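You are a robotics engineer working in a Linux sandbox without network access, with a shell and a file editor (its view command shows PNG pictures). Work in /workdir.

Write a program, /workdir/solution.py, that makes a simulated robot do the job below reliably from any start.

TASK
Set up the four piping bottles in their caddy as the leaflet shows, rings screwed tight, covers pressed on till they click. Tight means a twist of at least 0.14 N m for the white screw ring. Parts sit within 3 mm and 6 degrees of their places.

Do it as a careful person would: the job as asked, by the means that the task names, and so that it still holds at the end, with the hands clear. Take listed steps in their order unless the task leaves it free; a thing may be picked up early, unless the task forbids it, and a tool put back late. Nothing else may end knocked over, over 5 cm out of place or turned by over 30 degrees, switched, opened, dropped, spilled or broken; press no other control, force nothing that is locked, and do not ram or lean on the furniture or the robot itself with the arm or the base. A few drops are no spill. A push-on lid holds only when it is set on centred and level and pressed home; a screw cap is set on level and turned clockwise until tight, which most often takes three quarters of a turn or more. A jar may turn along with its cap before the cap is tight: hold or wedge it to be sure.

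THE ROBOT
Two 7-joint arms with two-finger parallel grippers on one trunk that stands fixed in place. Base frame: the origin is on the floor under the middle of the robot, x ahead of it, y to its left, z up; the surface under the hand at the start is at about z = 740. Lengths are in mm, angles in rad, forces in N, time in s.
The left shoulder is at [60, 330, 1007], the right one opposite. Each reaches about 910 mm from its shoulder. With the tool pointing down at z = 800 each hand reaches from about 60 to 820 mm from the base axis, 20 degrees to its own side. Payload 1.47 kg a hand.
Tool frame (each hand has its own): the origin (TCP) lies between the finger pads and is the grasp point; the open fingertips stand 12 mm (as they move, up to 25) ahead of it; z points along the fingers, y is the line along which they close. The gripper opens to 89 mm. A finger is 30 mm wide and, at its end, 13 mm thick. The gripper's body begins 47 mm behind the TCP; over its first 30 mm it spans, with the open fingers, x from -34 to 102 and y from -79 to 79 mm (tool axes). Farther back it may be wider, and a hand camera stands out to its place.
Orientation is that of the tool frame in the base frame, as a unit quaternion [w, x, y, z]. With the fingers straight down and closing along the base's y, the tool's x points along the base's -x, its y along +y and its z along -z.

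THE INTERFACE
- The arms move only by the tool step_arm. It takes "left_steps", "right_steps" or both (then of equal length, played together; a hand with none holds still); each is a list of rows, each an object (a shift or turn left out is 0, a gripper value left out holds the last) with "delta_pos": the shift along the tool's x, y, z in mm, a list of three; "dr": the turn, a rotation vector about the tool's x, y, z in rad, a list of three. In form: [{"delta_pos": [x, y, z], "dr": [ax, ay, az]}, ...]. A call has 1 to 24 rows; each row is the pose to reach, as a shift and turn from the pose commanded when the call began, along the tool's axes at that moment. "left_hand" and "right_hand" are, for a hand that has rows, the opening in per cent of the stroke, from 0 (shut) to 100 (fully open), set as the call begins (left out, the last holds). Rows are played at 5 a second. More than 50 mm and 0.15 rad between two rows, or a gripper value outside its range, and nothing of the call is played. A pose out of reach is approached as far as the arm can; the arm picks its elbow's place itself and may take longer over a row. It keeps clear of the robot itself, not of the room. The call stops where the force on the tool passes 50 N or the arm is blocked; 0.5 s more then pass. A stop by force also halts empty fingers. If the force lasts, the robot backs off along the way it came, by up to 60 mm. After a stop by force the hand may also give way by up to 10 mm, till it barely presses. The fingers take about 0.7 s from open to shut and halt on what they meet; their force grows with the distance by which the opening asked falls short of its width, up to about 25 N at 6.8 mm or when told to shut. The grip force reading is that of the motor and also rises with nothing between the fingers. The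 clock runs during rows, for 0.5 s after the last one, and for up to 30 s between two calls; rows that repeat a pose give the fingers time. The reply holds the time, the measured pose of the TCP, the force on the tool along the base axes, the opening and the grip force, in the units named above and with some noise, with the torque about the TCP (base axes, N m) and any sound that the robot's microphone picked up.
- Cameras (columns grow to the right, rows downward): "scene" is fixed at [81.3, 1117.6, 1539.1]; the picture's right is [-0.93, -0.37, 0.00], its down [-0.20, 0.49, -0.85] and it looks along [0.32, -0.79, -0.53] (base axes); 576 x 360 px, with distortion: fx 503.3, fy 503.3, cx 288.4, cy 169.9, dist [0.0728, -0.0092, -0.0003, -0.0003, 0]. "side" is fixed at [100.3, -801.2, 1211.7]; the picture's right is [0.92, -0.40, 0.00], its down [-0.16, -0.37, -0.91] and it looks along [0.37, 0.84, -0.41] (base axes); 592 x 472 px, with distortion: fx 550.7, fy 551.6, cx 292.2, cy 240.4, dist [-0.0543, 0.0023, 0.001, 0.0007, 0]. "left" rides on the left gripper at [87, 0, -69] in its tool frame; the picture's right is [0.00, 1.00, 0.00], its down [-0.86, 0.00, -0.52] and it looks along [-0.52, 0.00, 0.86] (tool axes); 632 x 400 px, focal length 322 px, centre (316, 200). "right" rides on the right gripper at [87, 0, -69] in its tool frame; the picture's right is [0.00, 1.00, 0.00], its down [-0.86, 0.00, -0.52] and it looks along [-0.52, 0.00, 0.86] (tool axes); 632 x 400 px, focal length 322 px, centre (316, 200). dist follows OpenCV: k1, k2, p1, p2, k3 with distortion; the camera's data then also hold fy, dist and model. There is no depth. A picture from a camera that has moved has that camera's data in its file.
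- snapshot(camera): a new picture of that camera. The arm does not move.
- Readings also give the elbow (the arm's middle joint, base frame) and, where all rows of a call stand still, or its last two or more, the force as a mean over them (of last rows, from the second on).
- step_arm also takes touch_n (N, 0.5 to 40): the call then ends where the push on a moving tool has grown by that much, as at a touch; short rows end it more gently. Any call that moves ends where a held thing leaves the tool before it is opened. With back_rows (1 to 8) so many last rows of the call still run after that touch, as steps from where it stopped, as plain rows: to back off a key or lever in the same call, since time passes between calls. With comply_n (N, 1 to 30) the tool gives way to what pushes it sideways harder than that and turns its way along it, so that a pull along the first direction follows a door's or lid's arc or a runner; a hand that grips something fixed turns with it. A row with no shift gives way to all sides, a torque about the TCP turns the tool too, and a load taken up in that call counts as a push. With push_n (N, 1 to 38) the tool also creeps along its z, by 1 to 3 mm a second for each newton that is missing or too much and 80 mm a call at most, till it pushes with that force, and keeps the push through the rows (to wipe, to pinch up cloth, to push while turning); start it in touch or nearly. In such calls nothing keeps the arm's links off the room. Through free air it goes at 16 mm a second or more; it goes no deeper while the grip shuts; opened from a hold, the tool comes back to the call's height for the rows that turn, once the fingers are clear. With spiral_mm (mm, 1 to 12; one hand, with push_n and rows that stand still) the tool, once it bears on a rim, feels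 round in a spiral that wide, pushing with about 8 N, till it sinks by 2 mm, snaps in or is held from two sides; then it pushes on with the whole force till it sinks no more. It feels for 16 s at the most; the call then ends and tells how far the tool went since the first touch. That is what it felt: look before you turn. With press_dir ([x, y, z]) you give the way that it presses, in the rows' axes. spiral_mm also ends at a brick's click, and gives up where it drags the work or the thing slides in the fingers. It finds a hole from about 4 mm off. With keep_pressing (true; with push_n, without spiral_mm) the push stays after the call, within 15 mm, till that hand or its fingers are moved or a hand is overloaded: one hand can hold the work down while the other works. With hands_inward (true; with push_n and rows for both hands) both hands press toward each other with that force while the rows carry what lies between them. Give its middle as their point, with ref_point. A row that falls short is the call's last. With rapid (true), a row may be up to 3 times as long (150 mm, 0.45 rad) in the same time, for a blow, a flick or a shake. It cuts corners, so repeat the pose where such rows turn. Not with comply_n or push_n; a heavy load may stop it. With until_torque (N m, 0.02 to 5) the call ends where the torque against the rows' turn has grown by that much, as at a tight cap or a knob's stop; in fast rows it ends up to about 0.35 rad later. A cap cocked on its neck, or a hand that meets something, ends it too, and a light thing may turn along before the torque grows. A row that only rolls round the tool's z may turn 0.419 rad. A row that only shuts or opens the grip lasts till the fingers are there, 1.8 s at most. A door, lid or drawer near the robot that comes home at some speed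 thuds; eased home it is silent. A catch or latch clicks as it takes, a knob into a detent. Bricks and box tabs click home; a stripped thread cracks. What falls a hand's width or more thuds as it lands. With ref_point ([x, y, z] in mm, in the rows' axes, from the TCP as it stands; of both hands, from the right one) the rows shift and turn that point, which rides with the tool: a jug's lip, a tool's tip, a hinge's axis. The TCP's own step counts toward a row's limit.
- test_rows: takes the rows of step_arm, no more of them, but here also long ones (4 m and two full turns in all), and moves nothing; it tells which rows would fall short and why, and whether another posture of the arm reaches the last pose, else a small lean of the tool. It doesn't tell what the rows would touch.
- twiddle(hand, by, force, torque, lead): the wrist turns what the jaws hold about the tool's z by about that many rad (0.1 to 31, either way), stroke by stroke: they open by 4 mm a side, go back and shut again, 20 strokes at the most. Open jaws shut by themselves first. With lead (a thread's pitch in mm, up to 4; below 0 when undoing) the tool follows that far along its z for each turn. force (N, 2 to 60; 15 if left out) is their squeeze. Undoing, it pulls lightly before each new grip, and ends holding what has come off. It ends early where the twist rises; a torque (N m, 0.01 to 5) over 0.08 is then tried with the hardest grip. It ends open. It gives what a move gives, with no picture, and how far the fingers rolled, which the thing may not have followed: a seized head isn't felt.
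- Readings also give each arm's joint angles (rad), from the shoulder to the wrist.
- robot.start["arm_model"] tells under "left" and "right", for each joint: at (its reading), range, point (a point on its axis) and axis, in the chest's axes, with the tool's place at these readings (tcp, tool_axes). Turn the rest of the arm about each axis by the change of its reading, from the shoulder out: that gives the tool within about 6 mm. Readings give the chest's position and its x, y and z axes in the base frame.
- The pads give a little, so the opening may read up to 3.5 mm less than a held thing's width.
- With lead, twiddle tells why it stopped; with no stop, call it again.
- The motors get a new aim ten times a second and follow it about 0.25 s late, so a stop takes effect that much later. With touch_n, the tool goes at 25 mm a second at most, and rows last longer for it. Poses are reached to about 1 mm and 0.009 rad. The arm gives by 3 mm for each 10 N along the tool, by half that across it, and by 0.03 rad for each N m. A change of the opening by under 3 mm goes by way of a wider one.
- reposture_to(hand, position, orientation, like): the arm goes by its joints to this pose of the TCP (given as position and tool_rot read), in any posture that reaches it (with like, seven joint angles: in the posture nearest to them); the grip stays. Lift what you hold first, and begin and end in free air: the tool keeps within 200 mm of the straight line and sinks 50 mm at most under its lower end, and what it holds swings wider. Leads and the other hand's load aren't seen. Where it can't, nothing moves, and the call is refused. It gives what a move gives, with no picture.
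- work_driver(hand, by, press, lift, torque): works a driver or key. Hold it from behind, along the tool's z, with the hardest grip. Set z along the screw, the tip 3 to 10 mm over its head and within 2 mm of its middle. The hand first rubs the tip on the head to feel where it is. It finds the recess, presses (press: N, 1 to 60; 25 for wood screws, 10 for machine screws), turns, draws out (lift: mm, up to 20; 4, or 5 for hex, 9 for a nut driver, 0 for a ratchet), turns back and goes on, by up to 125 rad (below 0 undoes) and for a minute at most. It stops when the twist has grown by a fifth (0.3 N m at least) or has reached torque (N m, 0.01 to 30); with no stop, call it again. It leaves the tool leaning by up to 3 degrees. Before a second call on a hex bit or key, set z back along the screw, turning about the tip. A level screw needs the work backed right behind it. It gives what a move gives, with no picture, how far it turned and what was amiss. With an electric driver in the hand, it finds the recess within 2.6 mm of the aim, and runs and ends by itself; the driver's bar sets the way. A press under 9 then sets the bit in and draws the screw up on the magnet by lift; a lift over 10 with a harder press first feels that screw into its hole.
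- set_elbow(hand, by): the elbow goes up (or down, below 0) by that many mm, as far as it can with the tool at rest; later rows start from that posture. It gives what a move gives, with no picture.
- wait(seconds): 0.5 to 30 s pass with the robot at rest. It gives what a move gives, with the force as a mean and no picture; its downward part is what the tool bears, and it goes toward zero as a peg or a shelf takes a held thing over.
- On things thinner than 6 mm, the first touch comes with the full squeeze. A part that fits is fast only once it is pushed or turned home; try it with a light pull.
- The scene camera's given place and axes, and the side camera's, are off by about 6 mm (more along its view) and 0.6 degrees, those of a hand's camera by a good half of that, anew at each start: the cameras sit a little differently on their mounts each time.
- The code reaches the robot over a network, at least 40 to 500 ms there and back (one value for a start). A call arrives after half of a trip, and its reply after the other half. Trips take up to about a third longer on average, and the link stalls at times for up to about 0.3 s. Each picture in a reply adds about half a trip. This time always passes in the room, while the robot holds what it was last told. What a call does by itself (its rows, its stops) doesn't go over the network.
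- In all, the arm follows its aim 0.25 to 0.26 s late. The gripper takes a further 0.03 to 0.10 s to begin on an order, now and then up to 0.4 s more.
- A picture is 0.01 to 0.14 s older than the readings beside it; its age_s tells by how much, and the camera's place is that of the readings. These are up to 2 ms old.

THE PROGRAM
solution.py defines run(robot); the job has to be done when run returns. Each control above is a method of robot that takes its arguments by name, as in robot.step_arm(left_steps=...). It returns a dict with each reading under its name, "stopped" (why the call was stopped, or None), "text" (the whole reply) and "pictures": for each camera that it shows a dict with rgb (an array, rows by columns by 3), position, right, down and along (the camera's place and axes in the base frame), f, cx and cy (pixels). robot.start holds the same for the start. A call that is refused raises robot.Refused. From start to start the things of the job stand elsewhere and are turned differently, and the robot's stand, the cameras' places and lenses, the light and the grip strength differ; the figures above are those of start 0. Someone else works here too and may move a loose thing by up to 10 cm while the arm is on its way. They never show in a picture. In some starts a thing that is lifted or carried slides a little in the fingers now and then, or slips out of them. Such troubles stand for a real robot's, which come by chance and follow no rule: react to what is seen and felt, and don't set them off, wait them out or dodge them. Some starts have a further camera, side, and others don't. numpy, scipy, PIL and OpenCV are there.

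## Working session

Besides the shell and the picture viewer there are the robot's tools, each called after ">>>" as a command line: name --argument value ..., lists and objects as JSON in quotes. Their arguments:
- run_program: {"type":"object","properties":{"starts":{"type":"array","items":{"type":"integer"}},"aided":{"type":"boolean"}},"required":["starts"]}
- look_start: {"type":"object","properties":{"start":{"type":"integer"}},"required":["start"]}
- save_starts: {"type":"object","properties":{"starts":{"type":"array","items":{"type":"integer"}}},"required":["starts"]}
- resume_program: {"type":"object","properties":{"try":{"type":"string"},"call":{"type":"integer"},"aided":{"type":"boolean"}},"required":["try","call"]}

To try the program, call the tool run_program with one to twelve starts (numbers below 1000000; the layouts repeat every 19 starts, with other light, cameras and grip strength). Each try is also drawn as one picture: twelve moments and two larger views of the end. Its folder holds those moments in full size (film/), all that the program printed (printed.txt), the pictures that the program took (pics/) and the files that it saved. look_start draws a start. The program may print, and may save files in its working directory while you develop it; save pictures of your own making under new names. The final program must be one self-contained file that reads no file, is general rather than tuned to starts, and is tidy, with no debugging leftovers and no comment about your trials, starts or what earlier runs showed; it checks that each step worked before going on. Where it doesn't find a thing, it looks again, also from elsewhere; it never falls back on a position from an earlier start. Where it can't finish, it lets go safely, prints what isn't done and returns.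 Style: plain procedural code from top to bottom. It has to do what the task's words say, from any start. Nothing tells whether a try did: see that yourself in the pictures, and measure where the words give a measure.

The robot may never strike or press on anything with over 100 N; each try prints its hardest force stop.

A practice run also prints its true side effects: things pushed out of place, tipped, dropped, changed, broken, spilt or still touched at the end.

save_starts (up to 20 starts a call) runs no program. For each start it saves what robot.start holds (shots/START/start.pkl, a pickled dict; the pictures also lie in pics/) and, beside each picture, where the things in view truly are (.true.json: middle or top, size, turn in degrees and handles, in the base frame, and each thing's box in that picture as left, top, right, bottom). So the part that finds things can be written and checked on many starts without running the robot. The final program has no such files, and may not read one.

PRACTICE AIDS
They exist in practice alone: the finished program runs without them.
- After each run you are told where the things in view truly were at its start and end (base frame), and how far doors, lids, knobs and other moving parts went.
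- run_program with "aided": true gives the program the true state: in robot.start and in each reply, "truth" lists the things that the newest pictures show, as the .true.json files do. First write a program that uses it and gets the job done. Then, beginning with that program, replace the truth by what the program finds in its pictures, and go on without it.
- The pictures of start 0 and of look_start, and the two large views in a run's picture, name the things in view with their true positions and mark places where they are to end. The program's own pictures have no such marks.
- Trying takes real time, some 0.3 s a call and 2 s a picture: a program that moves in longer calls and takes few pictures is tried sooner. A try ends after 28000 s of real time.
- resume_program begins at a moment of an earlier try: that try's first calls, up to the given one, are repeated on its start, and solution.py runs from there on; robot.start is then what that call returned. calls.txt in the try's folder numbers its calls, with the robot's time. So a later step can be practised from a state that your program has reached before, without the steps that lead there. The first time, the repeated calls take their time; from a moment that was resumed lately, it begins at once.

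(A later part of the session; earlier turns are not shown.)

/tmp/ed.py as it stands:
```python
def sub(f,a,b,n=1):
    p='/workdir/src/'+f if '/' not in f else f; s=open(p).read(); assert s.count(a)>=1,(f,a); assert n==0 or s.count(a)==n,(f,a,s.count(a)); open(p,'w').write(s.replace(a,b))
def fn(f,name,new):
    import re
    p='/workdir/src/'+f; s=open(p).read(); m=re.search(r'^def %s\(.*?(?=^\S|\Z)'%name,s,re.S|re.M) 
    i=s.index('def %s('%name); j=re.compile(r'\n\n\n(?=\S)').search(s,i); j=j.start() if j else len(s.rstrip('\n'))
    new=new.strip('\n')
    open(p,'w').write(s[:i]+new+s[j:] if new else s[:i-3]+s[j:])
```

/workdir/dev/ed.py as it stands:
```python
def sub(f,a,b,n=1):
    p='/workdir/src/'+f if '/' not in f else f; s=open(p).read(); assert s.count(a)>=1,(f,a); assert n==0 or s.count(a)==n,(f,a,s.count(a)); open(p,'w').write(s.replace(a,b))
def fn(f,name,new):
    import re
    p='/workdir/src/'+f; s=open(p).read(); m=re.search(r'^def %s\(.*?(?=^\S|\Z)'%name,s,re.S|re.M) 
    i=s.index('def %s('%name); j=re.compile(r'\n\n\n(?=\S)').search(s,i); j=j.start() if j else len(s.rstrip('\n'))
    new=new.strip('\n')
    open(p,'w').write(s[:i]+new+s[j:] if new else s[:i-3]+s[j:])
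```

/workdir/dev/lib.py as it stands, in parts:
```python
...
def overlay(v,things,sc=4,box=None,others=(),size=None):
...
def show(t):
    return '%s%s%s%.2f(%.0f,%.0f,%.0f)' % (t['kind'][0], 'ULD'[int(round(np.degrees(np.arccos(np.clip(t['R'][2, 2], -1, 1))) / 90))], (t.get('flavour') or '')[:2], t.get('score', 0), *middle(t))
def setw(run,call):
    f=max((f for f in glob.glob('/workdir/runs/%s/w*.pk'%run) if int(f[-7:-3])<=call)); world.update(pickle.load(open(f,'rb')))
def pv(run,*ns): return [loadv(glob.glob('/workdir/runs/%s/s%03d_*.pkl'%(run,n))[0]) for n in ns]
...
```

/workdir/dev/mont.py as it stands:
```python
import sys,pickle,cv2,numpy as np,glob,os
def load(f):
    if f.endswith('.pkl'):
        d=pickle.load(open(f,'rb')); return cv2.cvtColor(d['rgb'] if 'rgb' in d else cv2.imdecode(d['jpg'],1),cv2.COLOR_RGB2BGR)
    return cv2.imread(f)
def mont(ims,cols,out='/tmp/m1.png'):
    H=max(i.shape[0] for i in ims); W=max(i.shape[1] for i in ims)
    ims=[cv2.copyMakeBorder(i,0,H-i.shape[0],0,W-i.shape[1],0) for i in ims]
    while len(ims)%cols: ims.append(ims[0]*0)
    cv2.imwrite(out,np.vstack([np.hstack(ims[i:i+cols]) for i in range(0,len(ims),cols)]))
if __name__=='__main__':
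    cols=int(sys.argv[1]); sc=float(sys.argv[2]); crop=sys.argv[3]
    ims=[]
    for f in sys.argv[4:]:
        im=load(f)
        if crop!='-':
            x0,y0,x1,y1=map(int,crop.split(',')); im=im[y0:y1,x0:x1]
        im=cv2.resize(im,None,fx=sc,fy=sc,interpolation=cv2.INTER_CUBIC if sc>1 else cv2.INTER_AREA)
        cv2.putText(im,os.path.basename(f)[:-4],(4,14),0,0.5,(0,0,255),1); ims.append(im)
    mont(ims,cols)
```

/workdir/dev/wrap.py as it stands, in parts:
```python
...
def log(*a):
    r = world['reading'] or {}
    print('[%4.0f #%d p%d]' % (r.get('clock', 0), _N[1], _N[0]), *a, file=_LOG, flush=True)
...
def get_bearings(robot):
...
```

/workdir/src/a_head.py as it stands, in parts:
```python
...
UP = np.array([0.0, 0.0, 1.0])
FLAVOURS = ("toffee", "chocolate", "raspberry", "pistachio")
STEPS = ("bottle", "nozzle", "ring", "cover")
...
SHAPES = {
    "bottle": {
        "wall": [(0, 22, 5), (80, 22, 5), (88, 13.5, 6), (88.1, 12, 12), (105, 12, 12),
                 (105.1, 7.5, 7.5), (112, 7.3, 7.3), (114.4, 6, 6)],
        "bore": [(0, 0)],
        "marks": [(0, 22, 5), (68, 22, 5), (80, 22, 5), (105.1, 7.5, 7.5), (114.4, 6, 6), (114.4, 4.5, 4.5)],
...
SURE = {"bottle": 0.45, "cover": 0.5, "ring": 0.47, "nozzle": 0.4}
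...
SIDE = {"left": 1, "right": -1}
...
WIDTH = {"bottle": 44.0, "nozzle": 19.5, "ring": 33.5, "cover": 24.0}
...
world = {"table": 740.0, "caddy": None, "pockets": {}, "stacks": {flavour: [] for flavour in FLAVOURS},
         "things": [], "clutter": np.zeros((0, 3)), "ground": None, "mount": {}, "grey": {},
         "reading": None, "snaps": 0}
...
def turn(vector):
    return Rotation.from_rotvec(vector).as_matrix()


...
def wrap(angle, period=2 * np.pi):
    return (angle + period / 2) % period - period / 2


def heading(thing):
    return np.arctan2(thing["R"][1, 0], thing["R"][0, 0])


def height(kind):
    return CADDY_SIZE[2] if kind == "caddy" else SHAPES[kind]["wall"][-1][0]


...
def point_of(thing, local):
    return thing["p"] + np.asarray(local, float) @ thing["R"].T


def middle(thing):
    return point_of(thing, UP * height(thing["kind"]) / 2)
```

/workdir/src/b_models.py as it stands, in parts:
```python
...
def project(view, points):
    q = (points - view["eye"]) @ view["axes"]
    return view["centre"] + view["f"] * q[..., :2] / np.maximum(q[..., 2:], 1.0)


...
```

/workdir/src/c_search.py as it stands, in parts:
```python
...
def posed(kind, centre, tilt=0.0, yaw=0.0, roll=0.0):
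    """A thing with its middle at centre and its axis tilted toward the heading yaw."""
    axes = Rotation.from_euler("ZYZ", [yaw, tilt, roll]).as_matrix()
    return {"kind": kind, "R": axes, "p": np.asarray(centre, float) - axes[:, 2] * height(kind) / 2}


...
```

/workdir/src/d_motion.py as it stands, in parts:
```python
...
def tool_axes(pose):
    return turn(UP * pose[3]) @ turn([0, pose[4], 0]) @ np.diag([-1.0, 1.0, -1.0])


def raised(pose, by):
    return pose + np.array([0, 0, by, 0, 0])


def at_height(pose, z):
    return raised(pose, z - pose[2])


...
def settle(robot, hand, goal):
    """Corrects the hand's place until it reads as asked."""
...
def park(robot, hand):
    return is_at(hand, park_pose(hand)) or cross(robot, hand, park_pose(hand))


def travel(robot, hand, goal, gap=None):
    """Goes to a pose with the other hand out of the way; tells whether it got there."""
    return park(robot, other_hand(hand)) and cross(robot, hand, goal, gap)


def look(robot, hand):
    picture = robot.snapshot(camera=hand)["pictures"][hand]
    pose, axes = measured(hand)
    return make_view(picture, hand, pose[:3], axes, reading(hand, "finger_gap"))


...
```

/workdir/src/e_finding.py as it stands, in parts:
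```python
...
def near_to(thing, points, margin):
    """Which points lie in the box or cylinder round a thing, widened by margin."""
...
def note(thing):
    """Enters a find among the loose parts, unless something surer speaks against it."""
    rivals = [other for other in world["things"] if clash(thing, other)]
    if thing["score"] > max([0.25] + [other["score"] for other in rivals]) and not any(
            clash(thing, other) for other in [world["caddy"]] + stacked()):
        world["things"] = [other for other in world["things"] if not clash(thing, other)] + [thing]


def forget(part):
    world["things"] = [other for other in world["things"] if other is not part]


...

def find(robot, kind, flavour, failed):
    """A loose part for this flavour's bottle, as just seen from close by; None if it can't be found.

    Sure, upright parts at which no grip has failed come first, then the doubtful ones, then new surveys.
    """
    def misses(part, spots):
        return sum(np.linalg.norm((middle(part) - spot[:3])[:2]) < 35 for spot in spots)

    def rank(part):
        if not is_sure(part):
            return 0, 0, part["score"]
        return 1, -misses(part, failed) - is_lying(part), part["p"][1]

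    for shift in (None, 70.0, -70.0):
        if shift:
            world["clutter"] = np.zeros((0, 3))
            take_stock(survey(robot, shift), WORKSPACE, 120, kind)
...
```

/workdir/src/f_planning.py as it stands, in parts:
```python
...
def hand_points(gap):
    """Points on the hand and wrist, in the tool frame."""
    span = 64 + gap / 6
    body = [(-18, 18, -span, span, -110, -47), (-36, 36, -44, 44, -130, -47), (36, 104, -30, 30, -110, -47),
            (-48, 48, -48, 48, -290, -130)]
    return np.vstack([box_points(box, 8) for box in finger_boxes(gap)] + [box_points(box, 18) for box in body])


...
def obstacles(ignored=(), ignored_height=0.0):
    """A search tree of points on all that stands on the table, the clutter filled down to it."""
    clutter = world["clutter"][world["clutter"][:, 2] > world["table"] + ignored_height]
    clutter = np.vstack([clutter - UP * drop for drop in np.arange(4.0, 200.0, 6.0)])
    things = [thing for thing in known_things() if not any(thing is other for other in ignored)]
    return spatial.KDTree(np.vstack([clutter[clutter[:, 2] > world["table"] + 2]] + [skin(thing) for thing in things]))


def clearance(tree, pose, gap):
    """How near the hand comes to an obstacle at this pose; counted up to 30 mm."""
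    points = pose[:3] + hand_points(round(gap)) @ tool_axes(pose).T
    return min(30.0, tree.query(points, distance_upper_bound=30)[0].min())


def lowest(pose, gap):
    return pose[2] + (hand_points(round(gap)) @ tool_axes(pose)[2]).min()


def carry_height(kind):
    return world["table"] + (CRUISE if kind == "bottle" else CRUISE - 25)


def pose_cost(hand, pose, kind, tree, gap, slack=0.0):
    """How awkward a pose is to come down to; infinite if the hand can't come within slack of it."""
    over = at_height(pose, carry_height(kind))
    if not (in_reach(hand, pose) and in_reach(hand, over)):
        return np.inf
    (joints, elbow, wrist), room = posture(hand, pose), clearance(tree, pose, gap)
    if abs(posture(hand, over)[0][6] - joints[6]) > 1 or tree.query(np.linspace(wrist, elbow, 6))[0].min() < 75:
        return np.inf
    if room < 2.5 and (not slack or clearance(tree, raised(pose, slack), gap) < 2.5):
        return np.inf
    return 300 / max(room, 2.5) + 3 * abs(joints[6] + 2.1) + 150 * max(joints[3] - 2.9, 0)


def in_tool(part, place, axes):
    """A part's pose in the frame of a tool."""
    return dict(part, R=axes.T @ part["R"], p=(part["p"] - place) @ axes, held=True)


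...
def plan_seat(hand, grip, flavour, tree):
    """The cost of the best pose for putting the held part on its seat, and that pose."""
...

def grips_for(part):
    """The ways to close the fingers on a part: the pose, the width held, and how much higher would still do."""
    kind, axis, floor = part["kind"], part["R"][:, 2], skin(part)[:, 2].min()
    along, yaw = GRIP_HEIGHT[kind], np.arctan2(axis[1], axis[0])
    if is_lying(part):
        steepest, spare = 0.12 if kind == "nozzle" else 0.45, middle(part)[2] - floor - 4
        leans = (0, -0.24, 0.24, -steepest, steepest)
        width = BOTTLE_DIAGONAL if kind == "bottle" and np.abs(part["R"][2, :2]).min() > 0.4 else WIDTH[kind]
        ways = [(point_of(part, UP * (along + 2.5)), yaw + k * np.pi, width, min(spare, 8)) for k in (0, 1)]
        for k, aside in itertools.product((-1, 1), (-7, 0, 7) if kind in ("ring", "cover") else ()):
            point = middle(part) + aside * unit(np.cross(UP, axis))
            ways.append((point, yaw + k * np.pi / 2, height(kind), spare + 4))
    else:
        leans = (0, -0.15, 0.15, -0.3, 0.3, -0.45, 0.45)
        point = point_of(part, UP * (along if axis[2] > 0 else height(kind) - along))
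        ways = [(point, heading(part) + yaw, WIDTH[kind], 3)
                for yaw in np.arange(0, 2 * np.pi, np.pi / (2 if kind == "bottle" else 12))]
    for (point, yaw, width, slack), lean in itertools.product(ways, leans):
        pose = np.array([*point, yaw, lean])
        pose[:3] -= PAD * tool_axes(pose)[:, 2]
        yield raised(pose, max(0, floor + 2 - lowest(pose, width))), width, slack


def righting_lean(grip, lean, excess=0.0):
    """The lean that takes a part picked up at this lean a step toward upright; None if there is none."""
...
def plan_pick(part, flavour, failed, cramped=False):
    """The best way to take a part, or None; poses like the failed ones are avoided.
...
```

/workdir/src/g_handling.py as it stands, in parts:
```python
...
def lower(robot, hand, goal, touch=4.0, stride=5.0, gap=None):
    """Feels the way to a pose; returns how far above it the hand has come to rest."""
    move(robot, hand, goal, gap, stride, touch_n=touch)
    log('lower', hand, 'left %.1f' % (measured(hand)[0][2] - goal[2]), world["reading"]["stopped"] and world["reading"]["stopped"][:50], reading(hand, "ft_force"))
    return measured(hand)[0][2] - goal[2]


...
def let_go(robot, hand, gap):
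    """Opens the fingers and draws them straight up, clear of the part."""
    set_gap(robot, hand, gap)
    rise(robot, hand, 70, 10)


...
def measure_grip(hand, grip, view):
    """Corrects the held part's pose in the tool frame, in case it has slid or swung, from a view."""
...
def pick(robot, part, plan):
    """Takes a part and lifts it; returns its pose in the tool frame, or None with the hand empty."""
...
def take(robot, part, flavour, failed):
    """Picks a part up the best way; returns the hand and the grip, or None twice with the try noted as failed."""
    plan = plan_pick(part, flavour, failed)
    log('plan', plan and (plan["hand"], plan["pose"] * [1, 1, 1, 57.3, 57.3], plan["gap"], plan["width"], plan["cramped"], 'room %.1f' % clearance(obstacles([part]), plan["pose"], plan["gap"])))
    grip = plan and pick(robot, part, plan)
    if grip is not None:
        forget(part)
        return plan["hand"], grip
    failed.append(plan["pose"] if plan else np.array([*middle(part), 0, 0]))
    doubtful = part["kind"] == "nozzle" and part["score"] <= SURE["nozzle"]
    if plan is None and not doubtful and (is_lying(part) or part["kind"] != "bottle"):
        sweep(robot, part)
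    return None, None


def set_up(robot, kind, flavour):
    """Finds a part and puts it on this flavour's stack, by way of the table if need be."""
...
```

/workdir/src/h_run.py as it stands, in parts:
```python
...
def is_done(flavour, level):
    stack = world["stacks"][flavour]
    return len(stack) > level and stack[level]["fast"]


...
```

```bash
cd /workdir; cat > /tmp/t1.py <<'E'
exec(open('/workdir/dev/lib.py').read())
setw('033_start136',825)
vs=pv('033_start136',183,184,185,186)
part=[t for t in world['things'] if t['kind']=='cover' and t['flavour']=='chocolate'][0]
print(show(part), world['caddy']['p'])
ims=[]
for v in vs:
    c=project(v,middle(part)); ims.append(overlay(v,[],box=(int(c[0])-50,int(c[1])-50,100,100),size=350))
mont(ims,4)
E
python3 /tmp/t1.py
```

```text
cDch0.55(617,37,757) [530.49  92.08 739.79]
```

View /tmp/m1.png

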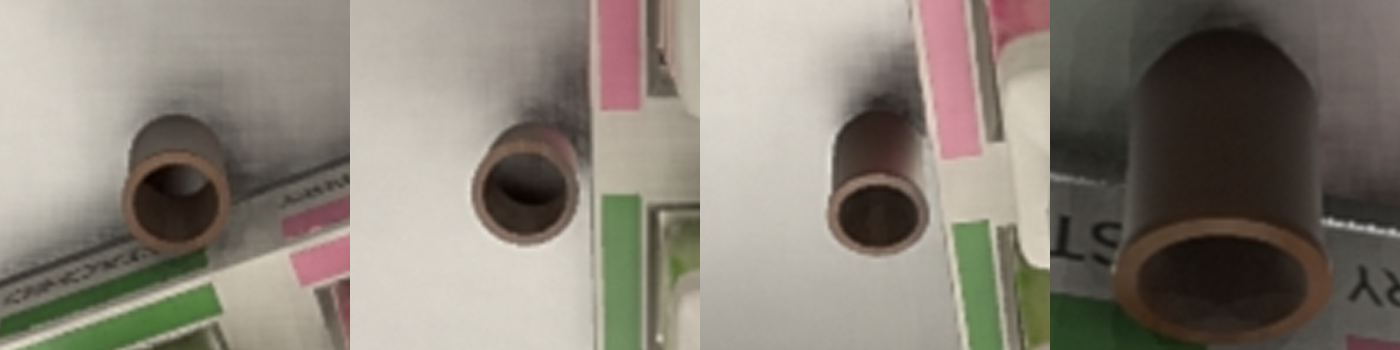

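```bash
cd /workdir; cat > /tmp/t2.py <<'E'
exec(open('/workdir/dev/lib.py').read())
setw('033_start136',825)
part=[t for t in world['things'] if t['kind']=='cover' and t['flavour']=='chocolate'][0]
for pose,gap in (([614.8,30.9,774.4,75,-25.8],32),([618.1,31,774.3,105,-25.8],48),([615.4,32.9,774.8,75,-17.2],48)):
    pose=np.array(pose)/[1,1,1,57.3,57.3]
    pts=pose[:3]+hand_points(gap)@tool_axes(pose).T
    print([near_to(world['caddy'],pts,m).sum() for m in (-3,-2,-1,0,1,2)], clearance(obstacles([part]),pose,gap), clearance(obstacles([part]),raised(pose,3),gap))
t=time.time(); p=plan_pick(part,'chocolate',[]); print(time.time()-t, p and (p['hand'],p['pose']*[1,1,1,57.3,57.3],p['gap'],p['cost'],p['cramped']))
E
python3 /tmp/t2.py
```

```text
[np.int64(3), np.int64(4), np.int64(5), np.int64(6), np.int64(8), np.int64(10)] 0.9767213439717088 2.6125006616615907
[np.int64(4), np.int64(6), np.int64(8), np.int64(10), np.int64(12), np.int64(13)] 2.544644199457385 2.0674544273815187
[np.int64(5), np.int64(7), np.int64(8), np.int64(10), np.int64(13), np.int64(16)] 1.890937276673962 2.6269387730784497
5.449304819107056 ('left', array([614.84,  30.88, 774.36, 435.03, -25.79]), 32.0, np.float64(183.67268482817235), False)
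```

```bash
cd /workdir; cp -r src src_bak_033; cat > /tmp/e1.py <<'E'
exec(open('/workdir/dev/ed.py').read())
sub('f_planning.py','''def clearance(tree, pose, gap):
    """How near the hand comes to an obstacle at this pose; counted up to 30 mm."""
    points = pose[:3] + hand_points(round(gap)) @ tool_axes(pose).T
    return min(30.0, tree.query(points, distance_upper_bound=30)[0].min())


def lowest(pose, gap):
    return pose[2] + (hand_points(round(gap)) @ tool_axes(pose)[2]).min()
''','''def hand_skin(pose, gap):
    return pose[:3] + hand_points(round(gap)) @ tool_axes(pose).T


def clearance(tree, pose, gap):
    """How near the hand comes to an obstacle at this pose; counted up to 30 mm."""
    return min(30.0, tree.query(hand_skin(pose, gap), distance_upper_bound=30)[0].min())


def lowest(pose, gap):
    return hand_skin(pose, gap)[:, 2].min()
''')
sub('f_planning.py','''    if room < 2.5 and (not slack or clearance(tree, raised(pose, slack), gap) < 2.5):
        return np.inf
''','''    if room < 2.5 and (not slack or clearance(tree, raised(pose, slack), gap) < 2.5):
        return np.inf
    if room < 12 and near_to(world["caddy"], hand_skin(raised(pose, slack), gap), 1.5).any():
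        return np.inf
''')
sub('f_planning.py','''def grips_for(part):
    """The ways to close the fingers on a part: the pose, the width held, and how much higher would still do."""
''','''def grips_for(part, offsets=(0,)):
    """The ways to close the fingers on a part: the pose, the width held, and how much higher would still do.

    A standing part is held at these offsets from the middle of the pads.
    """
''')
sub('f_planning.py','''        ways = [(point, heading(part) + yaw, WIDTH[kind], 3)
                for yaw in np.arange(0, 2 * np.pi, np.pi / (2 if kind == "bottle" else 12))]
''','''        yaws = heading(part) + np.arange(0, 2 * np.pi, np.pi / (2 if kind == "bottle" else 12))
        ways = [(point + turn(UP * yaw)[:, 0] * offset, yaw, WIDTH[kind], 3) for yaw in yaws for offset in offsets]
''')
fn('f_planning.py','plan_pick','''def pick_plans(part, flavour, failed, offsets, cramped):
    """The ways to take a part, each with its cost; poses like the failed ones cost more.

    For a cramped part, low clutter counts as something that the fingers can ease aside.
    """
    kind, plans, seat_costs = part["kind"], [], {}
    tree, seat_tree = obstacles([part], 45 * cramped), obstacles([part] + world["stacks"][flavour])
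    for hand, (pose, width, slack) in itertools.product(SIDE, grips_for(part, offsets)):
        cost, gap = min((pose_cost(hand, pose, kind, tree, width + 2 * play, slack) + 100 / play, width + 2 * play)
                        for play in ((4,) if cramped else (4, 7, 12)))
        if cost == np.inf or (cramped and (pose[4] or width != WIDTH[kind])):
            continue
        grip = in_tool(part, pose[:3], tool_axes(pose))
        if part["R"][2, 2] < 0.7:
            cost += 70 * (righting_lean(grip, pose[4]) is None) + 30 * (width != WIDTH[kind])
        else:
            if (hand, pose[4]) not in seat_costs:
                seat_costs[hand, pose[4]] = min(plan_seat(hand, grip, flavour, seat_tree)[0], 120)
            cost += seat_costs[hand, pose[4]]
        cost += 80 * abs(pose[4]) + sum(100 * (abs(wrap(pose[3] - other[3], np.pi)) < 0.5) + 15 * (pose[4] == other[4])
                                        for other in failed if np.linalg.norm(pose[:2] - other[:2]) < 25)
        plans.append({"cost": cost, "hand": hand, "pose": pose, "width": width, "gap": gap,
                      "slack": slack, "cramped": cramped})
    return plans


def plan_pick(part, flavour, failed):
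    """The best way to take a part: plainly, else after making room, else with the pads' edges; or None."""
    for offsets, cramped in (((0,), False), ((0,), True), ((-7, 7), False)):
        plans = pick_plans(part, flavour, failed, offsets, cramped)
        if plans:
            return min(plans, key=lambda plan: plan["cost"])
    return None
''')
sub('e_finding.py','''def find(robot, kind, flavour, failed):
    """A loose part for this flavour's bottle, as just seen from close by; None if it can't be found.

    Sure, upright parts at which no grip has failed come first, then the doubtful ones, then new surveys.
    """
    def misses(part, spots):
        return sum(np.linalg.norm((middle(part) - spot[:3])[:2]) < 35 for spot in spots)

''','''def misses(part, spots):
    """How many of the spots tried before lie at this part."""
    return sum(np.linalg.norm((middle(part) - spot[:3])[:2]) < 35 for spot in spots)


def find(robot, kind, flavour, failed):
    """A loose part for this flavour's bottle, as just seen from close by; None if it can't be found.

    Sure, upright parts at which no grip has failed come first, then the doubtful ones, then new surveys.
    """
''')
sub('g_handling.py','''    """Picks a part up the best way; returns the hand and the grip, or None twice with the try noted as failed."""
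    plan = plan_pick(part, flavour, failed)
''','''    """Picks a part up the best way; returns the hand and the grip, or None twice with the try noted as failed.

    A part that offers no grip, or has foiled three, is pushed into the open for the next try.
    """
    plan = plan_pick(part, flavour, failed) if misses(part, failed) != 3 else None
''')
E
python3 /tmp/e1.py; cat > /tmp/t3.py <<'E'
exec(open('/workdir/dev/lib.py').read())
setw('033_start136',825)
part=[t for t in world['things'] if t['kind']=='cover' and t['flavour']=='chocolate'][0]
def go(part):
    t=time.time(); p=plan_pick(part,'chocolate',[]); print('%.1f'%(time.time()-t), show(part), p and (p['hand'],p['pose']*[1,1,1,57.3,57.3],p['gap'],p['cost'],p['cramped'], clearance(obstacles([part]),p['pose'],p['gap'])))
go(part)
world['things'].remove(part)
for kind in ('cover','nozzle','ring'):
  r={'cover':12.5,'nozzle':11.2,'ring':16.9}[kind]
  for x,y in ((617,54-r-1),(490,54-r-1),(490,130+r+1),(683+r,92)):
    go(dict(posed(kind,(x,y,740+height(kind)/2)),flavour=None,score=0.6))
E
python3 /tmp/t3.py
```

```text
16.8 cDch0.55(617,37,757) ('right', array([616.52,  23.65, 774.36, 450.03, -25.79]), 48.0, np.float64(106.27606555449736), False, np.float64(6.0224293265409745))Traceback (most recent call last):
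  File "/tmp/t3.py", line 7, in <module>
    world['things'].remove(part)
    ~~~~~~~~~~~~~~~~~~~~~~^^^^^^
ValueError: The truth value of an array with more than one element is ambiguous. Use a.any() or a.all()
```

```bash
cd /workdir; sed -i "s/world\['things'\].remove(part)/forget(part)/" /tmp/t3.py; python3 /tmp/t3.py; sed -n '/^def misses/,/for shift in/p' src/e_finding.py
```

```text
17.5 cDch0.55(617,37,757) ('right', array([616.52,  23.65, 774.36, 450.03, -25.79]), 48.0, np.float64(106.27606555449736), False, np.float64(6.0224293265409745))
17.9 cU0.60(617,40,757) ('left', array([617.  ,  31.26, 775.83,  90.01,  -8.59]), 38.0, np.float64(114.36899686701507), False, np.float64(4.009952810630764))
29.9 cU0.60(490,40,757) ('left', array([490.  ,  31.26, 775.83,  90.01,  -8.59]), 48.0, np.float64(98.60032279750325), False, np.float64(4.641201131055279))
18.9 cU0.60(490,144,757) ('right', array([490.  , 152.74, 775.83, 270.02,  -8.59]), 48.0, np.float64(103.1757403729679), False, np.float64(4.413452252964428))
10.4 cU0.60(696,92,757) None
24.6 nU0.60(617,42,756) ('left', array([617.  ,  32.56, 769.83,  90.01,  -8.59]), 27.5, np.float64(130.60655382919703), False, np.float64(3.753525922322472))
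39.4 nU0.60(490,42,756) ('left', array([490.  ,  32.56, 769.83,  90.01,  -8.59]), 43.5, np.float64(109.82713888985855), False, np.float64(3.9759774028217274))
32.4 nU0.60(490,142,756) ('right', array([490.  , 151.44, 769.83, 270.02,  -8.59]), 33.5, np.float64(126.70401027374221), False, np.float64(3.5225885312913507))
14.1 nU0.60(694,92,756) None
35.2 rU0.60(617,36,749) ('left', array([617.  ,  26.86, 768.83,  90.01,  -8.59]), 57.5, np.float64(72.1038555698763), False, np.float64(8.1865159222999))
14.6 rU0.60(490,36,749) ('left', array([490.  ,  33.86, 768.83,  90.01,  -8.59]), 41.5, np.float64(138.25473602156094), False, np.float64(3.5266909199125904))
9.3 rU0.60(490,148,749) ('right', array([490.  , 147.9 , 769.  , 270.02,   0.  ]), 57.5, np.float64(143.21179167866845), False, np.float64(1.6805001422889818))
13.0 rU0.60(700,92,749) None
def misses(part, spots):
    """How many of the spots tried before lie at this part."""
    return sum(np.linalg.norm((middle(part) - spot[:3])[:2]) < 35 for spot in spots)


def find(robot, kind, flavour, failed):
    """A loose part for this flavour's bottle, as just seen from close by; None if it can't be found.

    Sure, upright parts at which no grip has failed come first, then the doubtful ones, then new surveys.
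    """
    def rank(part):
        if not is_sure(part):
            return 0, 0, part["score"]
        return 1, -misses(part, failed) - is_lying(part), part["p"][1]

    for shift in (None, 70.0, -70.0):
```

```bash
cd /workdir; cat dev/build.py; cat dev/wrap.py | sed -n 1,200p | cut -c1-160; ls runs/033_start136/w*; sed -n 800,812p runs/033_start136/calls.txt | cut -c1-120
```

```text
"""build.py dev [runs/NNN_startS CALL] [main.py]  |  build.py final"""
import sys,glob,re,base64,zlib
src=''.join(open(f).read() for f in sorted(glob.glob('/workdir/src/[a-y]_*.py')))
a=sys.argv[1:]
if a[0]=='final':
    src=''.join(l for l in src.splitlines(True) if not re.match(r'\s+(log|keep|mark)\(',l))
else:
    src+=open('/workdir/dev/wrap.py').read()
    st,call=None,0
    if len(a)>2:
        call=int(a[2]); st=base64.b64encode(zlib.compress(open('/workdir/runs/%s/w%04d.pk'%(a[1],call),'rb').read())).decode()
    src+='_STATE, _CALL = %r, %d\n'%(st,call)
    if a[-1].endswith('.py'): src+=open(a[-1]).read()
open('/workdir/solution.py','w').write(src); compile(src,'solution.py','exec'); print(len(src.splitlines()),'lines')


# ================================================================ development only
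import pickle as _pk, time as _tm, traceback as _tb
np.set_printoptions(precision=1, suppress=True, linewidth=220)
_LOG = open('log.txt', 'w'); _N = [0, 0]; _T0 = _tm.time(); _TRUTH = [None]
def log(*a):
    r = world['reading'] or {}
    print('[%4.0f #%d p%d]' % (r.get('clock', 0), _N[1], _N[0]), *a, file=_LOG, flush=True)
class _Spy:
    def __init__(s, robot): s.r = robot; s.n = 0
    def __getattr__(s, k):
        f = getattr(s.r, k)
        if k in ('start', 'Refused'): return f
        def call(**kw):
            r = f(**kw); s.n += 1; _N[1] = s.n
            if r.get('truth'): _TRUTH[0] = r['truth']
            if k == 'snapshot':
                _N[0] += 1; c = kw['camera']
                d = dict(r['pictures'][c]); d['jpg'] = cv2.imencode('.png', d.pop('rgb'))[1]; d['truth'] = r.get('truth'); d['cam'] = c; d['mount'] = dict(world
                d['read'] = {a: b for a, b in world['reading'].items() if a not in ('pictures', 'truth', 'arm_model')}
                _pk.dump(d, open('s%03d_%s.pkl' % (_N[0], c), 'wb'))
            elif k != 'test_rows':
                ex = [l[:170 if "of reach" in l else 70] for l in r['text'].split('\n') if l and not l.startswith(('left_', 'right_', 'chest', 'clock', 'left jo
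                h = kw.get('hand') or ('left' if 'left_steps' in kw else 'right')
                print('#%d p%d [%5.0f] %s %s' % (s.n, _N[0], r['clock'], k, h), np.array(r[h + '_position']), 'F', r[h + '_ft_force'], 'gap', r[h + '_finger_gap
            return r
        return call
_CALLS = open('moves.txt', 'w')

def show(t):
    return '%s%s%s%.2f(%.0f,%.0f,%.0f)' % (t['kind'][0], 'ULD'[int(round(np.degrees(np.arccos(np.clip(t['R'][2, 2], -1, 1))) / 90))], (t.get('flavour') or '')[:
def keep(tag, view, things, others=()):
    _pk.dump((things, list(others)), open('k%03d_%s.pk' % (_N[0], tag), 'wb'))
_MARKS = {}; _LIMIT = [7500, 14]
def mark(*a):
    _MARKS[a] = _MARKS.get(a, 0) + 1
    if a != ('end',) and (_tm.time() - _T0 > _LIMIT[0] or _MARKS[a] > _LIMIT[1]):
        mark('end'); raise SystemError('watchdog')
    log('=====', *a, 'real %.0f cpu %.0f' % (_tm.time() - _T0, _tm.process_time()))
    _pk.dump({k: v for k, v in world.items() if k != 'reading'}, open('w%04d.pk' % _N[1], 'wb'))
_gb = get_bearings
def get_bearings(robot):
    import fcntl, os, select, resource
    if world['caddy'] is not None: return True
    while True:
        for k in range(12):
            f = open('/tmp/slot%d' % k, 'w')
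            try: fcntl.flock(f, fcntl.LOCK_EX | fcntl.LOCK_NB)
            except OSError: continue
            r = _gb(robot); f.close(); log('slot', k, 'MB', resource.getrusage(0).ru_maxrss // 1000); return r
        select.select([], [], [], 3)
_run = run
def run(robot):
    robot = _Spy(robot)
    if _STATE:
        import base64, zlib
        world.update(_pk.loads(zlib.decompress(base64.b64decode(_STATE)))); robot.n = _N[1] = _CALL
    try:
        (_MAIN or _run)(robot)
    except Exception:
        log(_tb.format_exc()); raise
    mark('end')
_MAIN = None
runs/033_start136/w0079.pk
runs/033_start136/w0137.pk
runs/033_start136/w0183.pk
runs/033_start136/w0220.pk
runs/033_start136/w0253.pk
runs/033_start136/w0283.pk
runs/033_start136/w0315.pk
runs/033_start136/w0345.pk
runs/033_start136/w0375.pk
runs/033_start136/w0407.pk
runs/033_start136/w0442.pk
runs/033_start136/w0478.pk
runs/033_start136/w0515.pk
runs/033_start136/w0545.pk
runs/033_start136/w0560.pk
runs/033_start136/w0592.pk
runs/033_start136/w0610.pk
runs/033_start136/w0642.pk
runs/033_start136/w0657.pk
runs/033_start136/w0687.pk
runs/033_start136/w0723.pk
runs/033_start136/w0738.pk
runs/033_start136/w0770.pk
runs/033_start136/w0778.pk
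runs/033_start136/w0808.pk
runs/033_start136/w0825.pk
runs/033_start136/w0847.pk
runs/033_start136/w0870.pk
runs/033_start136/w0943.pk
runs/033_start136/w1019.pk
runs/033_start136/w1089.pk
runs/033_start136/w1158.pk
runs/033_start136/w1227.pk
runs/033_start136/w1261.pk
runs/033_start136/w1270.pk
runs/033_start136/w1308.pk
runs/033_start136/w1328.pk
runs/033_start136/w1349.pk
runs/033_start136/w1370.pk
runs/033_start136/w1440.pk
runs/033_start136/w1516.pk
800 2019.0 s step_arm
801 2020.7 s reposture_to
802 2021.5 s reposture_to
803 2024.0 s reposture_to
804 2026.2 s step_arm
805 2028.2 s reposture_to
806 2028.3 s snapshot
807 2030.2 s reposture_to
808 2030.3 s snapshot
809 2035.1 s reposture_to
810 2035.3 s snapshot
811 2037.7 s reposture_to
812 2037.8 s snapshot
```

```bash
cd /workdir; python3 dev/build.py dev 033_start136 808
```

```text
1764 lines
```

>>> resume_program --try "033_start136" --call 808

```text
start 136: the program ran to its end; ended at 2791 s after 431 calls; force stops 0; side effects: pp cover1 on the floor; picture: runs/034_start136/film.png
truly, at the start (base frame, mm): bottle caddy middle [530.0, 92.0, 761.0], turned -1.0 degrees; toffee bottle middle [652.0, -167.0, 798.0], turned -110.0 degrees; steel star nozzle middle [442.0, -339.0, 760.0], turned -19.0 degrees; chocolate bottle middle [708.0, 246.0, 798.0], turned 174.0 degrees; steel star nozzle middle [376.0, -98.0, 756.0], turned 71.0 degrees; raspberry bottle middle [417.0, 181.0, 798.0], turned -171.0 degrees; steel star nozzle middle [511.0, 17.0, 756.0], turned -86.0 degrees; pistachio bottle middle [546.0, 317.0, 798.0], turned -113.0 degrees; steel star nozzle middle [487.0, -472.0, 748.0], turned -128.0 degrees; white screw ring middle [468.0, -44.0, 749.0], turned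 -58.0 degrees; orange tip cover middle [370.0, -258.0, 757.0], turned 47.0 degrees; white screw ring middle [630.0, -302.0, 753.0], turned 27.0 degrees; brown tip cover middle [627.0, -105.0, 757.0], turned 138.0 degrees; white screw ring middle [366.0, -337.0, 749.0], turned -34.0 degrees; pink tip cover middle [713.0, -129.0, 757.0], turned 147.0 degrees; white screw ring middle [495.0, -172.0, 749.0], turned 158.0 degrees
truly, at the end (base frame, mm): bottle caddy middle [530.0, 92.0, 761.0], turned -1.0 degrees; toffee bottle middle [418.0, 94.0, 806.0], turned -90.0 degrees; steel star nozzle middle [568.0, 91.0, 870.0], turned 1.0 degrees; chocolate bottle middle [493.0, 93.0, 806.0], turned 89.0 degrees; steel star nozzle middle [493.0, 93.0, 870.0], turned 99.0 degrees; raspberry bottle middle [568.0, 92.0, 806.0], turned -89.0 degrees; steel star nozzle middle [418.0, 94.0, 870.0], turned -143.0 degrees; pistachio bottle middle [643.0, 91.0, 806.0], turned 0.0 degrees; steel star nozzle middle [375.0, -129.0, 748.0], turned -122.0 degrees; white screw ring middle [418.0, 94.0, 849.0], turned 97.0 degrees; orange tip cover middle [418.0, 94.0, 875.0], turned 111.0 degrees; white screw ring middle [568.0, 92.0, 849.0], turned -46.0 degrees; brown tip cover middle [278.0, -516.0, 12.0], turned 172.0 degrees; white screw ring middle [643.0, 91.0, 849.0], turned 178.0 degrees; pink tip cover middle [568.0, 92.0, 875.0], turned 153.0 degrees; white screw ring middle [493.0, 93.0, 849.0], turned -48.0 degrees
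Not in place or not fast: chocolate cover.
```

```bash
cd /workdir; head -12 runs/034_start136/moves.txt | cut -c1-130; grep -n "thud" runs/034_start136/moves.txt | cut -c1-150; cat > dev/main_wall.py <<'E'

_pf = parts_for
_SPOT = [None]
def parts_for(kind, flavour):
    parts = _pf(kind, flavour)
    near = [p for p in parts if _SPOT[0] is not None and np.linalg.norm((middle(p) - _SPOT[0])[:2]) < 100 and p["score"] > 0.3]
    return near or parts

def _beside(robot, kind, flavour):
    _SPOT[0] = None
    part = find(robot, kind, flavour, [])
    plans = [p for p in pick_plans(part, flavour, [], (-7, 7), False) if p["pose"][4] == 0]
    caddy, r = world["caddy"], SHAPES[kind]["wall"][0][1]
    tree, best = obstacles([part]), []
    for plan in sorted(plans, key=lambda p: p["cost"])[:12]:
        g = in_tool(part, plan["pose"][:3], tool_axes(plan["pose"]))
        for sx in (-110, -70, -30, 30, 70, 110):
            for sy in (-1, 1):
                for yaw in heading(caddy) + np.array([0.5, 1.5]) * np.pi:
                    pose = np.array([0, 0, 0, yaw, 0.0])
                    spot = point_of(caddy, (sx, sy * (38 + r + 2.5), 0))
                    pose[:3] = spot - tool_axes(pose) @ g["p"]
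                    best.append((pose_cost(plan["hand"], pose, kind, tree, WIDTH[kind] + 20) + plan["cost"] / 10 + 3000 / min(60, spatial.KDTree(world["clutter"]).query(spot)[0]), plan, pose, spot))
    cost, plan, pose, spot = min(best, key=lambda b: b[0])
    log('beside', kind, cost, pose, spot)
    if cost == np.inf: return
    grip = pick(robot, part, plan)
    if grip is None: log('harness pick failed'); return
    forget(part); hand = plan["hand"]
    measure_grip(hand, grip, look(robot, hand))
    pose[:3] = spot - tool_axes(pose) @ grip["p"]
    travel(robot, hand, at_height(pose, carry_height(kind)))
    lower(robot, hand, raised(pose, 60)); settle(robot, hand, raised(pose, 60))
    lower(robot, hand, raised(pose, -8), 2.5, 2)
    let_go(robot, hand, WIDTH[kind] + 14)
    _SPOT[0] = spot
    note(dict(posed(kind, (*spot[:2], world["table"] + height(kind) / 2)), flavour=grip["flavour"], score=SURE[kind]))

def _MAIN(robot):
    world["reading"] = robot.start
    get_bearings(robot)
    flavour = min(FLAVOURS, key=lambda f: abs(world["pockets"][f] - 37))
    for level, kind in enumerate(STEPS):
        if level: _beside(robot, kind, flavour)
        set_up(robot, kind, flavour)
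        stack = world["stacks"][flavour]
        if len(stack) <= level: print('FAILED', kind); break
        if not is_done(flavour, level):
            stack[level]["fast"] = (tighten if kind == "ring" else press_home)(robot, stack[level], flavour)
        print(kind, stack[level]["fast"])
    for hand in SIDE: park(robot, hand)
E
python3 dev/build.py dev dev/main_wall.py
```

```text
#809 p0 [ 2028] reposture_to left [611.8  21.4 939.8] F [-0.1, -0.4, 0.7] gap 88.9 {'hand': 'left', 'position': [611.0363330571817
#811 p1 [ 2030] reposture_to left [626.3  52.7 940.6] F [-0.8, -0.1, 0.7] gap 88.9 {'hand': 'left', 'position': [625.6658329024079
#813 p2 [ 2033] reposture_to left [548.9  48.4 939.7] F [0.2, 0.6, 0.4] gap 88.9 {'hand': 'left', 'position': [548.8569911779528, 
#815 p3 [ 2039] step_arm left [548.1  48.5 960.3] F [0.2, -0.2, 0.4] gap 88.9 {} []
#816 p3 [ 2042] reposture_to left [285.  528.4 985.2] F [-0.1, 1.3, 0.0] gap 88.9 {'hand': 'left', 'position': [285.37202105428065
#818 p4 [ 2043] reposture_to left [417.5 497.  985.2] F [-0.5, 0.1, 0.0] gap 88.9 {'hand': 'left', 'position': [417.0798353517005,
#820 p5 [ 2046] reposture_to left [524.6 476.3 985. ] F [-1.1, -0.3, 0.8] gap 88.9 {'hand': 'left', 'position': [525.4449202780312
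#822 p6 [ 2047] reposture_to left [612.6 453.1 984. ] F [0.5, 0.2, -0.2] gap 88.9 {'hand': 'left', 'position': [613.3928932647227,
#824 p7 [ 2049] reposture_to left [603.1 290.1 985. ] F [-0.5, 0.0, -0.8] gap 88.9 {'hand': 'left', 'position': [603.3974680024812
#826 p8 [ 2051] reposture_to left [519.2 301.4 985. ] F [-0.2, 0.9, -0.1] gap 88.9 {'hand': 'left', 'position': [519.1636264266895
#828 p9 [ 2053] reposture_to left [416.8 308.2 985.3] F [-0.2, -0.2, -0.7] gap 88.9 {'hand': 'left', 'position': [416.099124800797
#830 p10 [ 2055] reposture_to left [301.  319.9 985.2] F [-0.1, -0.7, 0.5] gap 88.9 {'hand': 'left', 'position': [300.559654679676
18:#841 p15 [ 2068] step_arm right [ 280.3 -499.9 1080. ] F [0.8, 0.4, 0.5] gap 88.7 {'right_hand': 100.0} ['heard: thud, thud']
1815 lines
```

>>> run_program --starts '[136,131,133,135]'

```text
start 136: the program ran to its end; ended at 938 s after 389 calls; force stops 0; side effects: none; picture: runs/035_start136/film.png
truly, at the start (base frame, mm): bottle caddy middle [530.0, 92.0, 761.0], turned -1.0 degrees; toffee bottle middle [652.0, -167.0, 798.0], turned -110.0 degrees; steel star nozzle middle [442.0, -339.0, 760.0], turned -19.0 degrees; chocolate bottle middle [708.0, 246.0, 798.0], turned 174.0 degrees; steel star nozzle middle [376.0, -98.0, 756.0], turned 71.0 degrees; raspberry bottle middle [417.0, 181.0, 798.0], turned -171.0 degrees; steel star nozzle middle [511.0, 17.0, 756.0], turned -86.0 degrees; pistachio bottle middle [546.0, 317.0, 798.0], turned -113.0 degrees; steel star nozzle middle [487.0, -472.0, 748.0], turned -128.0 degrees; white screw ring middle [468.0, -44.0, 749.0], turned -58.0 degrees; orange tip cover middle [370.0, -258.0, 757.0], turned 47.0 degrees; white screw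 ring middle [630.0, -302.0, 753.0], turned 27.0 degrees; brown tip cover middle [627.0, -105.0, 757.0], turned 138.0 degrees; white screw ring middle [366.0, -337.0, 749.0], turned -34.0 degrees; pink tip cover middle [713.0, -129.0, 757.0], turned 147.0 degrees; white screw ring middle [495.0, -172.0, 749.0], turned 158.0 degrees
truly, at the end (base frame, mm): bottle caddy middle [530.0, 92.0, 761.0], turned -1.0 degrees; toffee bottle middle [652.0, -167.0, 798.0], turned -110.0 degrees; steel star nozzle middle [442.0, -339.0, 760.0], turned -19.0 degrees; chocolate bottle middle [708.0, 246.0, 798.0], turned 174.0 degrees; steel star nozzle middle [376.0, -98.0, 756.0], turned 71.0 degrees; raspberry bottle middle [568.0, 92.0, 806.0], turned -91.0 degrees; steel star nozzle middle [569.0, 92.0, 870.0], turned -127.0 degrees; pistachio bottle middle [546.0, 317.0, 798.0], turned -113.0 degrees; steel star nozzle middle [487.0, -472.0, 748.0], turned -128.0 degrees; white screw ring middle [568.0, 92.0, 849.0], turned 95.0 degrees; orange tip cover middle [370.0, -258.0, 757.0], turned 47.0 degrees; white screw ring middle [630.0, -302.0, 753.0], turned 27.0 degrees; brown tip cover middle [627.0, -105.0, 757.0], turned 138.0 degrees; white screw ring middle [366.0, -337.0, 749.0], turned -34.0 degrees; pink tip cover middle [568.0, 92.0, 875.0], turned 44.0 degrees; white screw ring middle [495.0, -172.0, 749.0], turned 158.0 degrees
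bottle True
nozzle True
ring True
cover True

start 131: the program crashed; ended at 371 s after 183 calls; force stops 0; side effects: none; picture: runs/035_start131/film.png
truly, at the start (base frame, mm): bottle caddy middle [542.0, -35.0, 761.0], turned -89.0 degrees; toffee bottle middle [656.0, 117.0, 798.0], turned 30.0 degrees; steel star nozzle middle [557.0, -312.0, 760.0], turned -136.0 degrees; chocolate bottle middle [594.0, 228.0, 798.0], turned -163.0 degrees; steel star nozzle middle [630.0, -266.0, 760.0], turned -172.0 degrees; raspberry bottle middle [515.0, 356.0, 798.0], turned 138.0 degrees; steel star nozzle middle [492.0, -398.0, 760.0], turned 112.0 degrees; pistachio bottle middle [774.0, 107.0, 798.0], turned -155.0 degrees; steel star nozzle middle [462.0, -166.0, 756.0], turned -65.0 degrees; white screw ring middle [633.0, -371.0, 753.0], turned -143.0 degrees; orange tip cover middle [465.0, -68.0, 757.0], turned -54.0 degrees; white screw ring middle [550.0, -391.0, 753.0], turned -57.0 degrees; brown tip cover middle [503.0, -272.0, 761.0], turned -69.0 degrees; white screw ring middle [607.0, -483.0, 749.0], turned 136.0 degrees; pink tip cover middle [828.0, -453.0, 757.0], turned -57.0 degrees; white screw ring middle [745.0, -96.0, 749.0], turned 137.0 degrees
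truly, at the end (base frame, mm): bottle caddy middle [542.0, -35.0, 761.0], turned -89.0 degrees; toffee bottle middle [541.0, 3.0, 806.0], turned 2.0 degrees; steel star nozzle middle [557.0, -312.0, 760.0], turned -136.0 degrees; chocolate bottle middle [594.0, 228.0, 798.0], turned -163.0 degrees; steel star nozzle middle [630.0, -266.0, 760.0], turned -172.0 degrees; raspberry bottle middle [515.0, 356.0, 798.0], turned 138.0 degrees; steel star nozzle middle [492.0, -398.0, 760.0], turned 112.0 degrees; pistachio bottle middle [774.0, 107.0, 798.0], turned -155.0 degrees; steel star nozzle middle [542.0, 3.0, 870.0], turned -46.0 degrees; white screw ring middle [633.0, -371.0, 753.0], turned -143.0 degrees; orange tip cover middle [465.0, -68.0, 757.0], turned -54.0 degrees; white screw ring middle [550.0, -391.0, 753.0], turned -57.0 degrees; brown tip cover middle [503.0, -272.0, 761.0], turned -69.0 degrees; white screw ring middle [607.0, -483.0, 749.0], turned 136.0 degrees; pink tip cover middle [828.0, -453.0, 757.0], turned -57.0 degrees; white screw ring middle [745.0, -96.0, 749.0], turned 137.0 degrees
bottle True
nozzle True
Traceback (most recent call last):
  File "solution.py", line 1759, in run
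    (_MAIN or _run)(robot)
    ~~~~~~~~~~~~~~~^^^^^^^
  File "solution.py", line 1808, in _MAIN
    if level: _beside(robot, kind, flavour)
              ~~~~~~~^^^^^^^^^^^^^^^^^^^^^^
  File "solution.py", line 1788, in _beside
    cost, plan, pose, spot = min(best, key=lambda b: b[0])
                             ~~~^^^^^^^^^^^^^^^^^^^^^^^^^^
ValueError: min() iterable argument is empty

start 133: the program ran to its end; ended at 865 s after 346 calls; force stops 0; side effects: none; picture: runs/035_start133/film.png
truly, at the start (base frame, mm): bottle caddy middle [404.0, 111.0, 761.0], turned 89.0 degrees; toffee bottle middle [638.0, -55.0, 798.0], turned -138.0 degrees; steel star nozzle middle [665.0, -273.0, 748.0], turned -171.0 degrees; chocolate bottle middle [418.0, 433.0, 798.0], turned -113.0 degrees; steel star nozzle middle [438.0, -309.0, 760.0], turned 25.0 degrees; raspberry bottle middle [642.0, 140.0, 798.0], turned 156.0 degrees; steel star nozzle middle [325.0, -17.0, 756.0], turned 9.0 degrees; pistachio bottle middle [350.0, 327.0, 798.0], turned 94.0 degrees; steel star nozzle middle [567.0, 22.0, 756.0], turned 61.0 degrees; white screw ring middle [362.0, -95.0, 749.0], turned 80.0 degrees; orange tip cover middle [439.0, -90.0, 757.0], turned -10.0 degrees; white screw ring middle [486.0, -18.0, 749.0], turned -172.0 degrees; brown tip cover middle [665.0, -188.0, 757.0], turned -26.0 degrees; white screw ring middle [447.0, -377.0, 749.0], turned -179.0 degrees; pink tip cover middle [592.0, -378.0, 757.0], turned -92.0 degrees; white screw ring middle [569.0, -77.0, 749.0], turned -115.0 degrees
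truly, at the end (base frame, mm): bottle caddy middle [404.0, 111.0, 761.0], turned 89.0 degrees; toffee bottle middle [638.0, -55.0, 798.0], turned -138.0 degrees; steel star nozzle middle [665.0, -273.0, 748.0], turned -171.0 degrees; chocolate bottle middle [418.0, 433.0, 798.0], turned -113.0 degrees; steel star nozzle middle [438.0, -309.0, 760.0], turned 25.0 degrees; raspberry bottle middle [404.0, 149.0, 806.0], turned 90.0 degrees; steel star nozzle middle [325.0, -17.0, 756.0], turned 9.0 degrees; pistachio bottle middle [350.0, 327.0, 798.0], turned 94.0 degrees; steel star nozzle middle [404.0, 149.0, 870.0], turned 90.0 degrees; white screw ring middle [362.0, -95.0, 749.0], turned 80.0 degrees; orange tip cover middle [439.0, -90.0, 757.0], turned -10.0 degrees; white screw ring middle [404.0, 149.0, 849.0], turned -18.0 degrees; brown tip cover middle [665.0, -188.0, 757.0], turned -26.0 degrees; white screw ring middle [447.0, -377.0, 749.0], turned -179.0 degrees; pink tip cover middle [404.0, 149.0, 875.0], turned 12.0 degrees; white screw ring middle [569.0, -77.0, 749.0], turned -115.0 degrees
bottle True
nozzle True
ring True
cover True

start 135: the program ran to its end; ended at 826 s after 321 calls; force stops 0; side effects: none; picture: runs/035_start135/film.png
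truly, at the start (base frame, mm): bottle caddy middle [449.0, -35.0, 761.0], turned -87.0 degrees; toffee bottle middle [547.0, -105.0, 798.0], turned 131.0 degrees; steel star nozzle middle [530.0, -328.0, 760.0], turned -156.0 degrees; chocolate bottle middle [595.0, 136.0, 798.0], turned 115.0 degrees; steel star nozzle middle [363.0, -140.0, 756.0], turned 127.0 degrees; raspberry bottle middle [630.0, 10.0, 798.0], turned 95.0 degrees; steel star nozzle middle [690.0, -65.0, 756.0], turned -153.0 degrees; pistachio bottle middle [545.0, 63.0, 798.0], turned 3.0 degrees; steel star nozzle middle [512.0, -245.0, 760.0], turned 121.0 degrees; white screw ring middle [441.0, -291.0, 753.0], turned -64.0 degrees; orange tip cover middle [632.0, -111.0, 757.0], turned -97.0 degrees; white screw ring middle [738.0, -400.0, 749.0], turned -125.0 degrees; brown tip cover middle [633.0, -60.0, 757.0], turned 97.0 degrees; white screw ring middle [521.0, -491.0, 749.0], turned -101.0 degrees; pink tip cover middle [667.0, -186.0, 757.0], turned 77.0 degrees; white screw ring middle [496.0, -403.0, 753.0], turned -94.0 degrees
truly, at the end (base frame, mm): bottle caddy middle [449.0, -35.0, 761.0], turned -87.0 degrees; toffee bottle middle [547.0, -105.0, 798.0], turned 131.0 degrees; steel star nozzle middle [530.0, -328.0, 760.0], turned -156.0 degrees; chocolate bottle middle [595.0, 136.0, 798.0], turned 115.0 degrees; steel star nozzle middle [363.0, -140.0, 756.0], turned 127.0 degrees; raspberry bottle middle [452.0, -73.0, 806.0], turned 94.0 degrees; steel star nozzle middle [452.0, -73.0, 870.0], turned 101.0 degrees; pistachio bottle middle [545.0, 63.0, 798.0], turned 3.0 degrees; steel star nozzle middle [512.0, -245.0, 760.0], turned 121.0 degrees; white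 screw ring middle [452.0, -73.0, 849.0], turned 96.0 degrees; orange tip cover middle [632.0, -111.0, 757.0], turned -97.0 degrees; white screw ring middle [738.0, -400.0, 749.0], turned -125.0 degrees; brown tip cover middle [684.0, -109.0, 757.0], turned 105.0 degrees; white screw ring middle [521.0, -491.0, 749.0], turned -101.0 degrees; pink tip cover middle [452.0, -73.0, 875.0], turned 131.0 degrees; white screw ring middle [496.0, -403.0, 753.0], turned -94.0 degrees
bottle True
nozzle True
ring True
cover True
```

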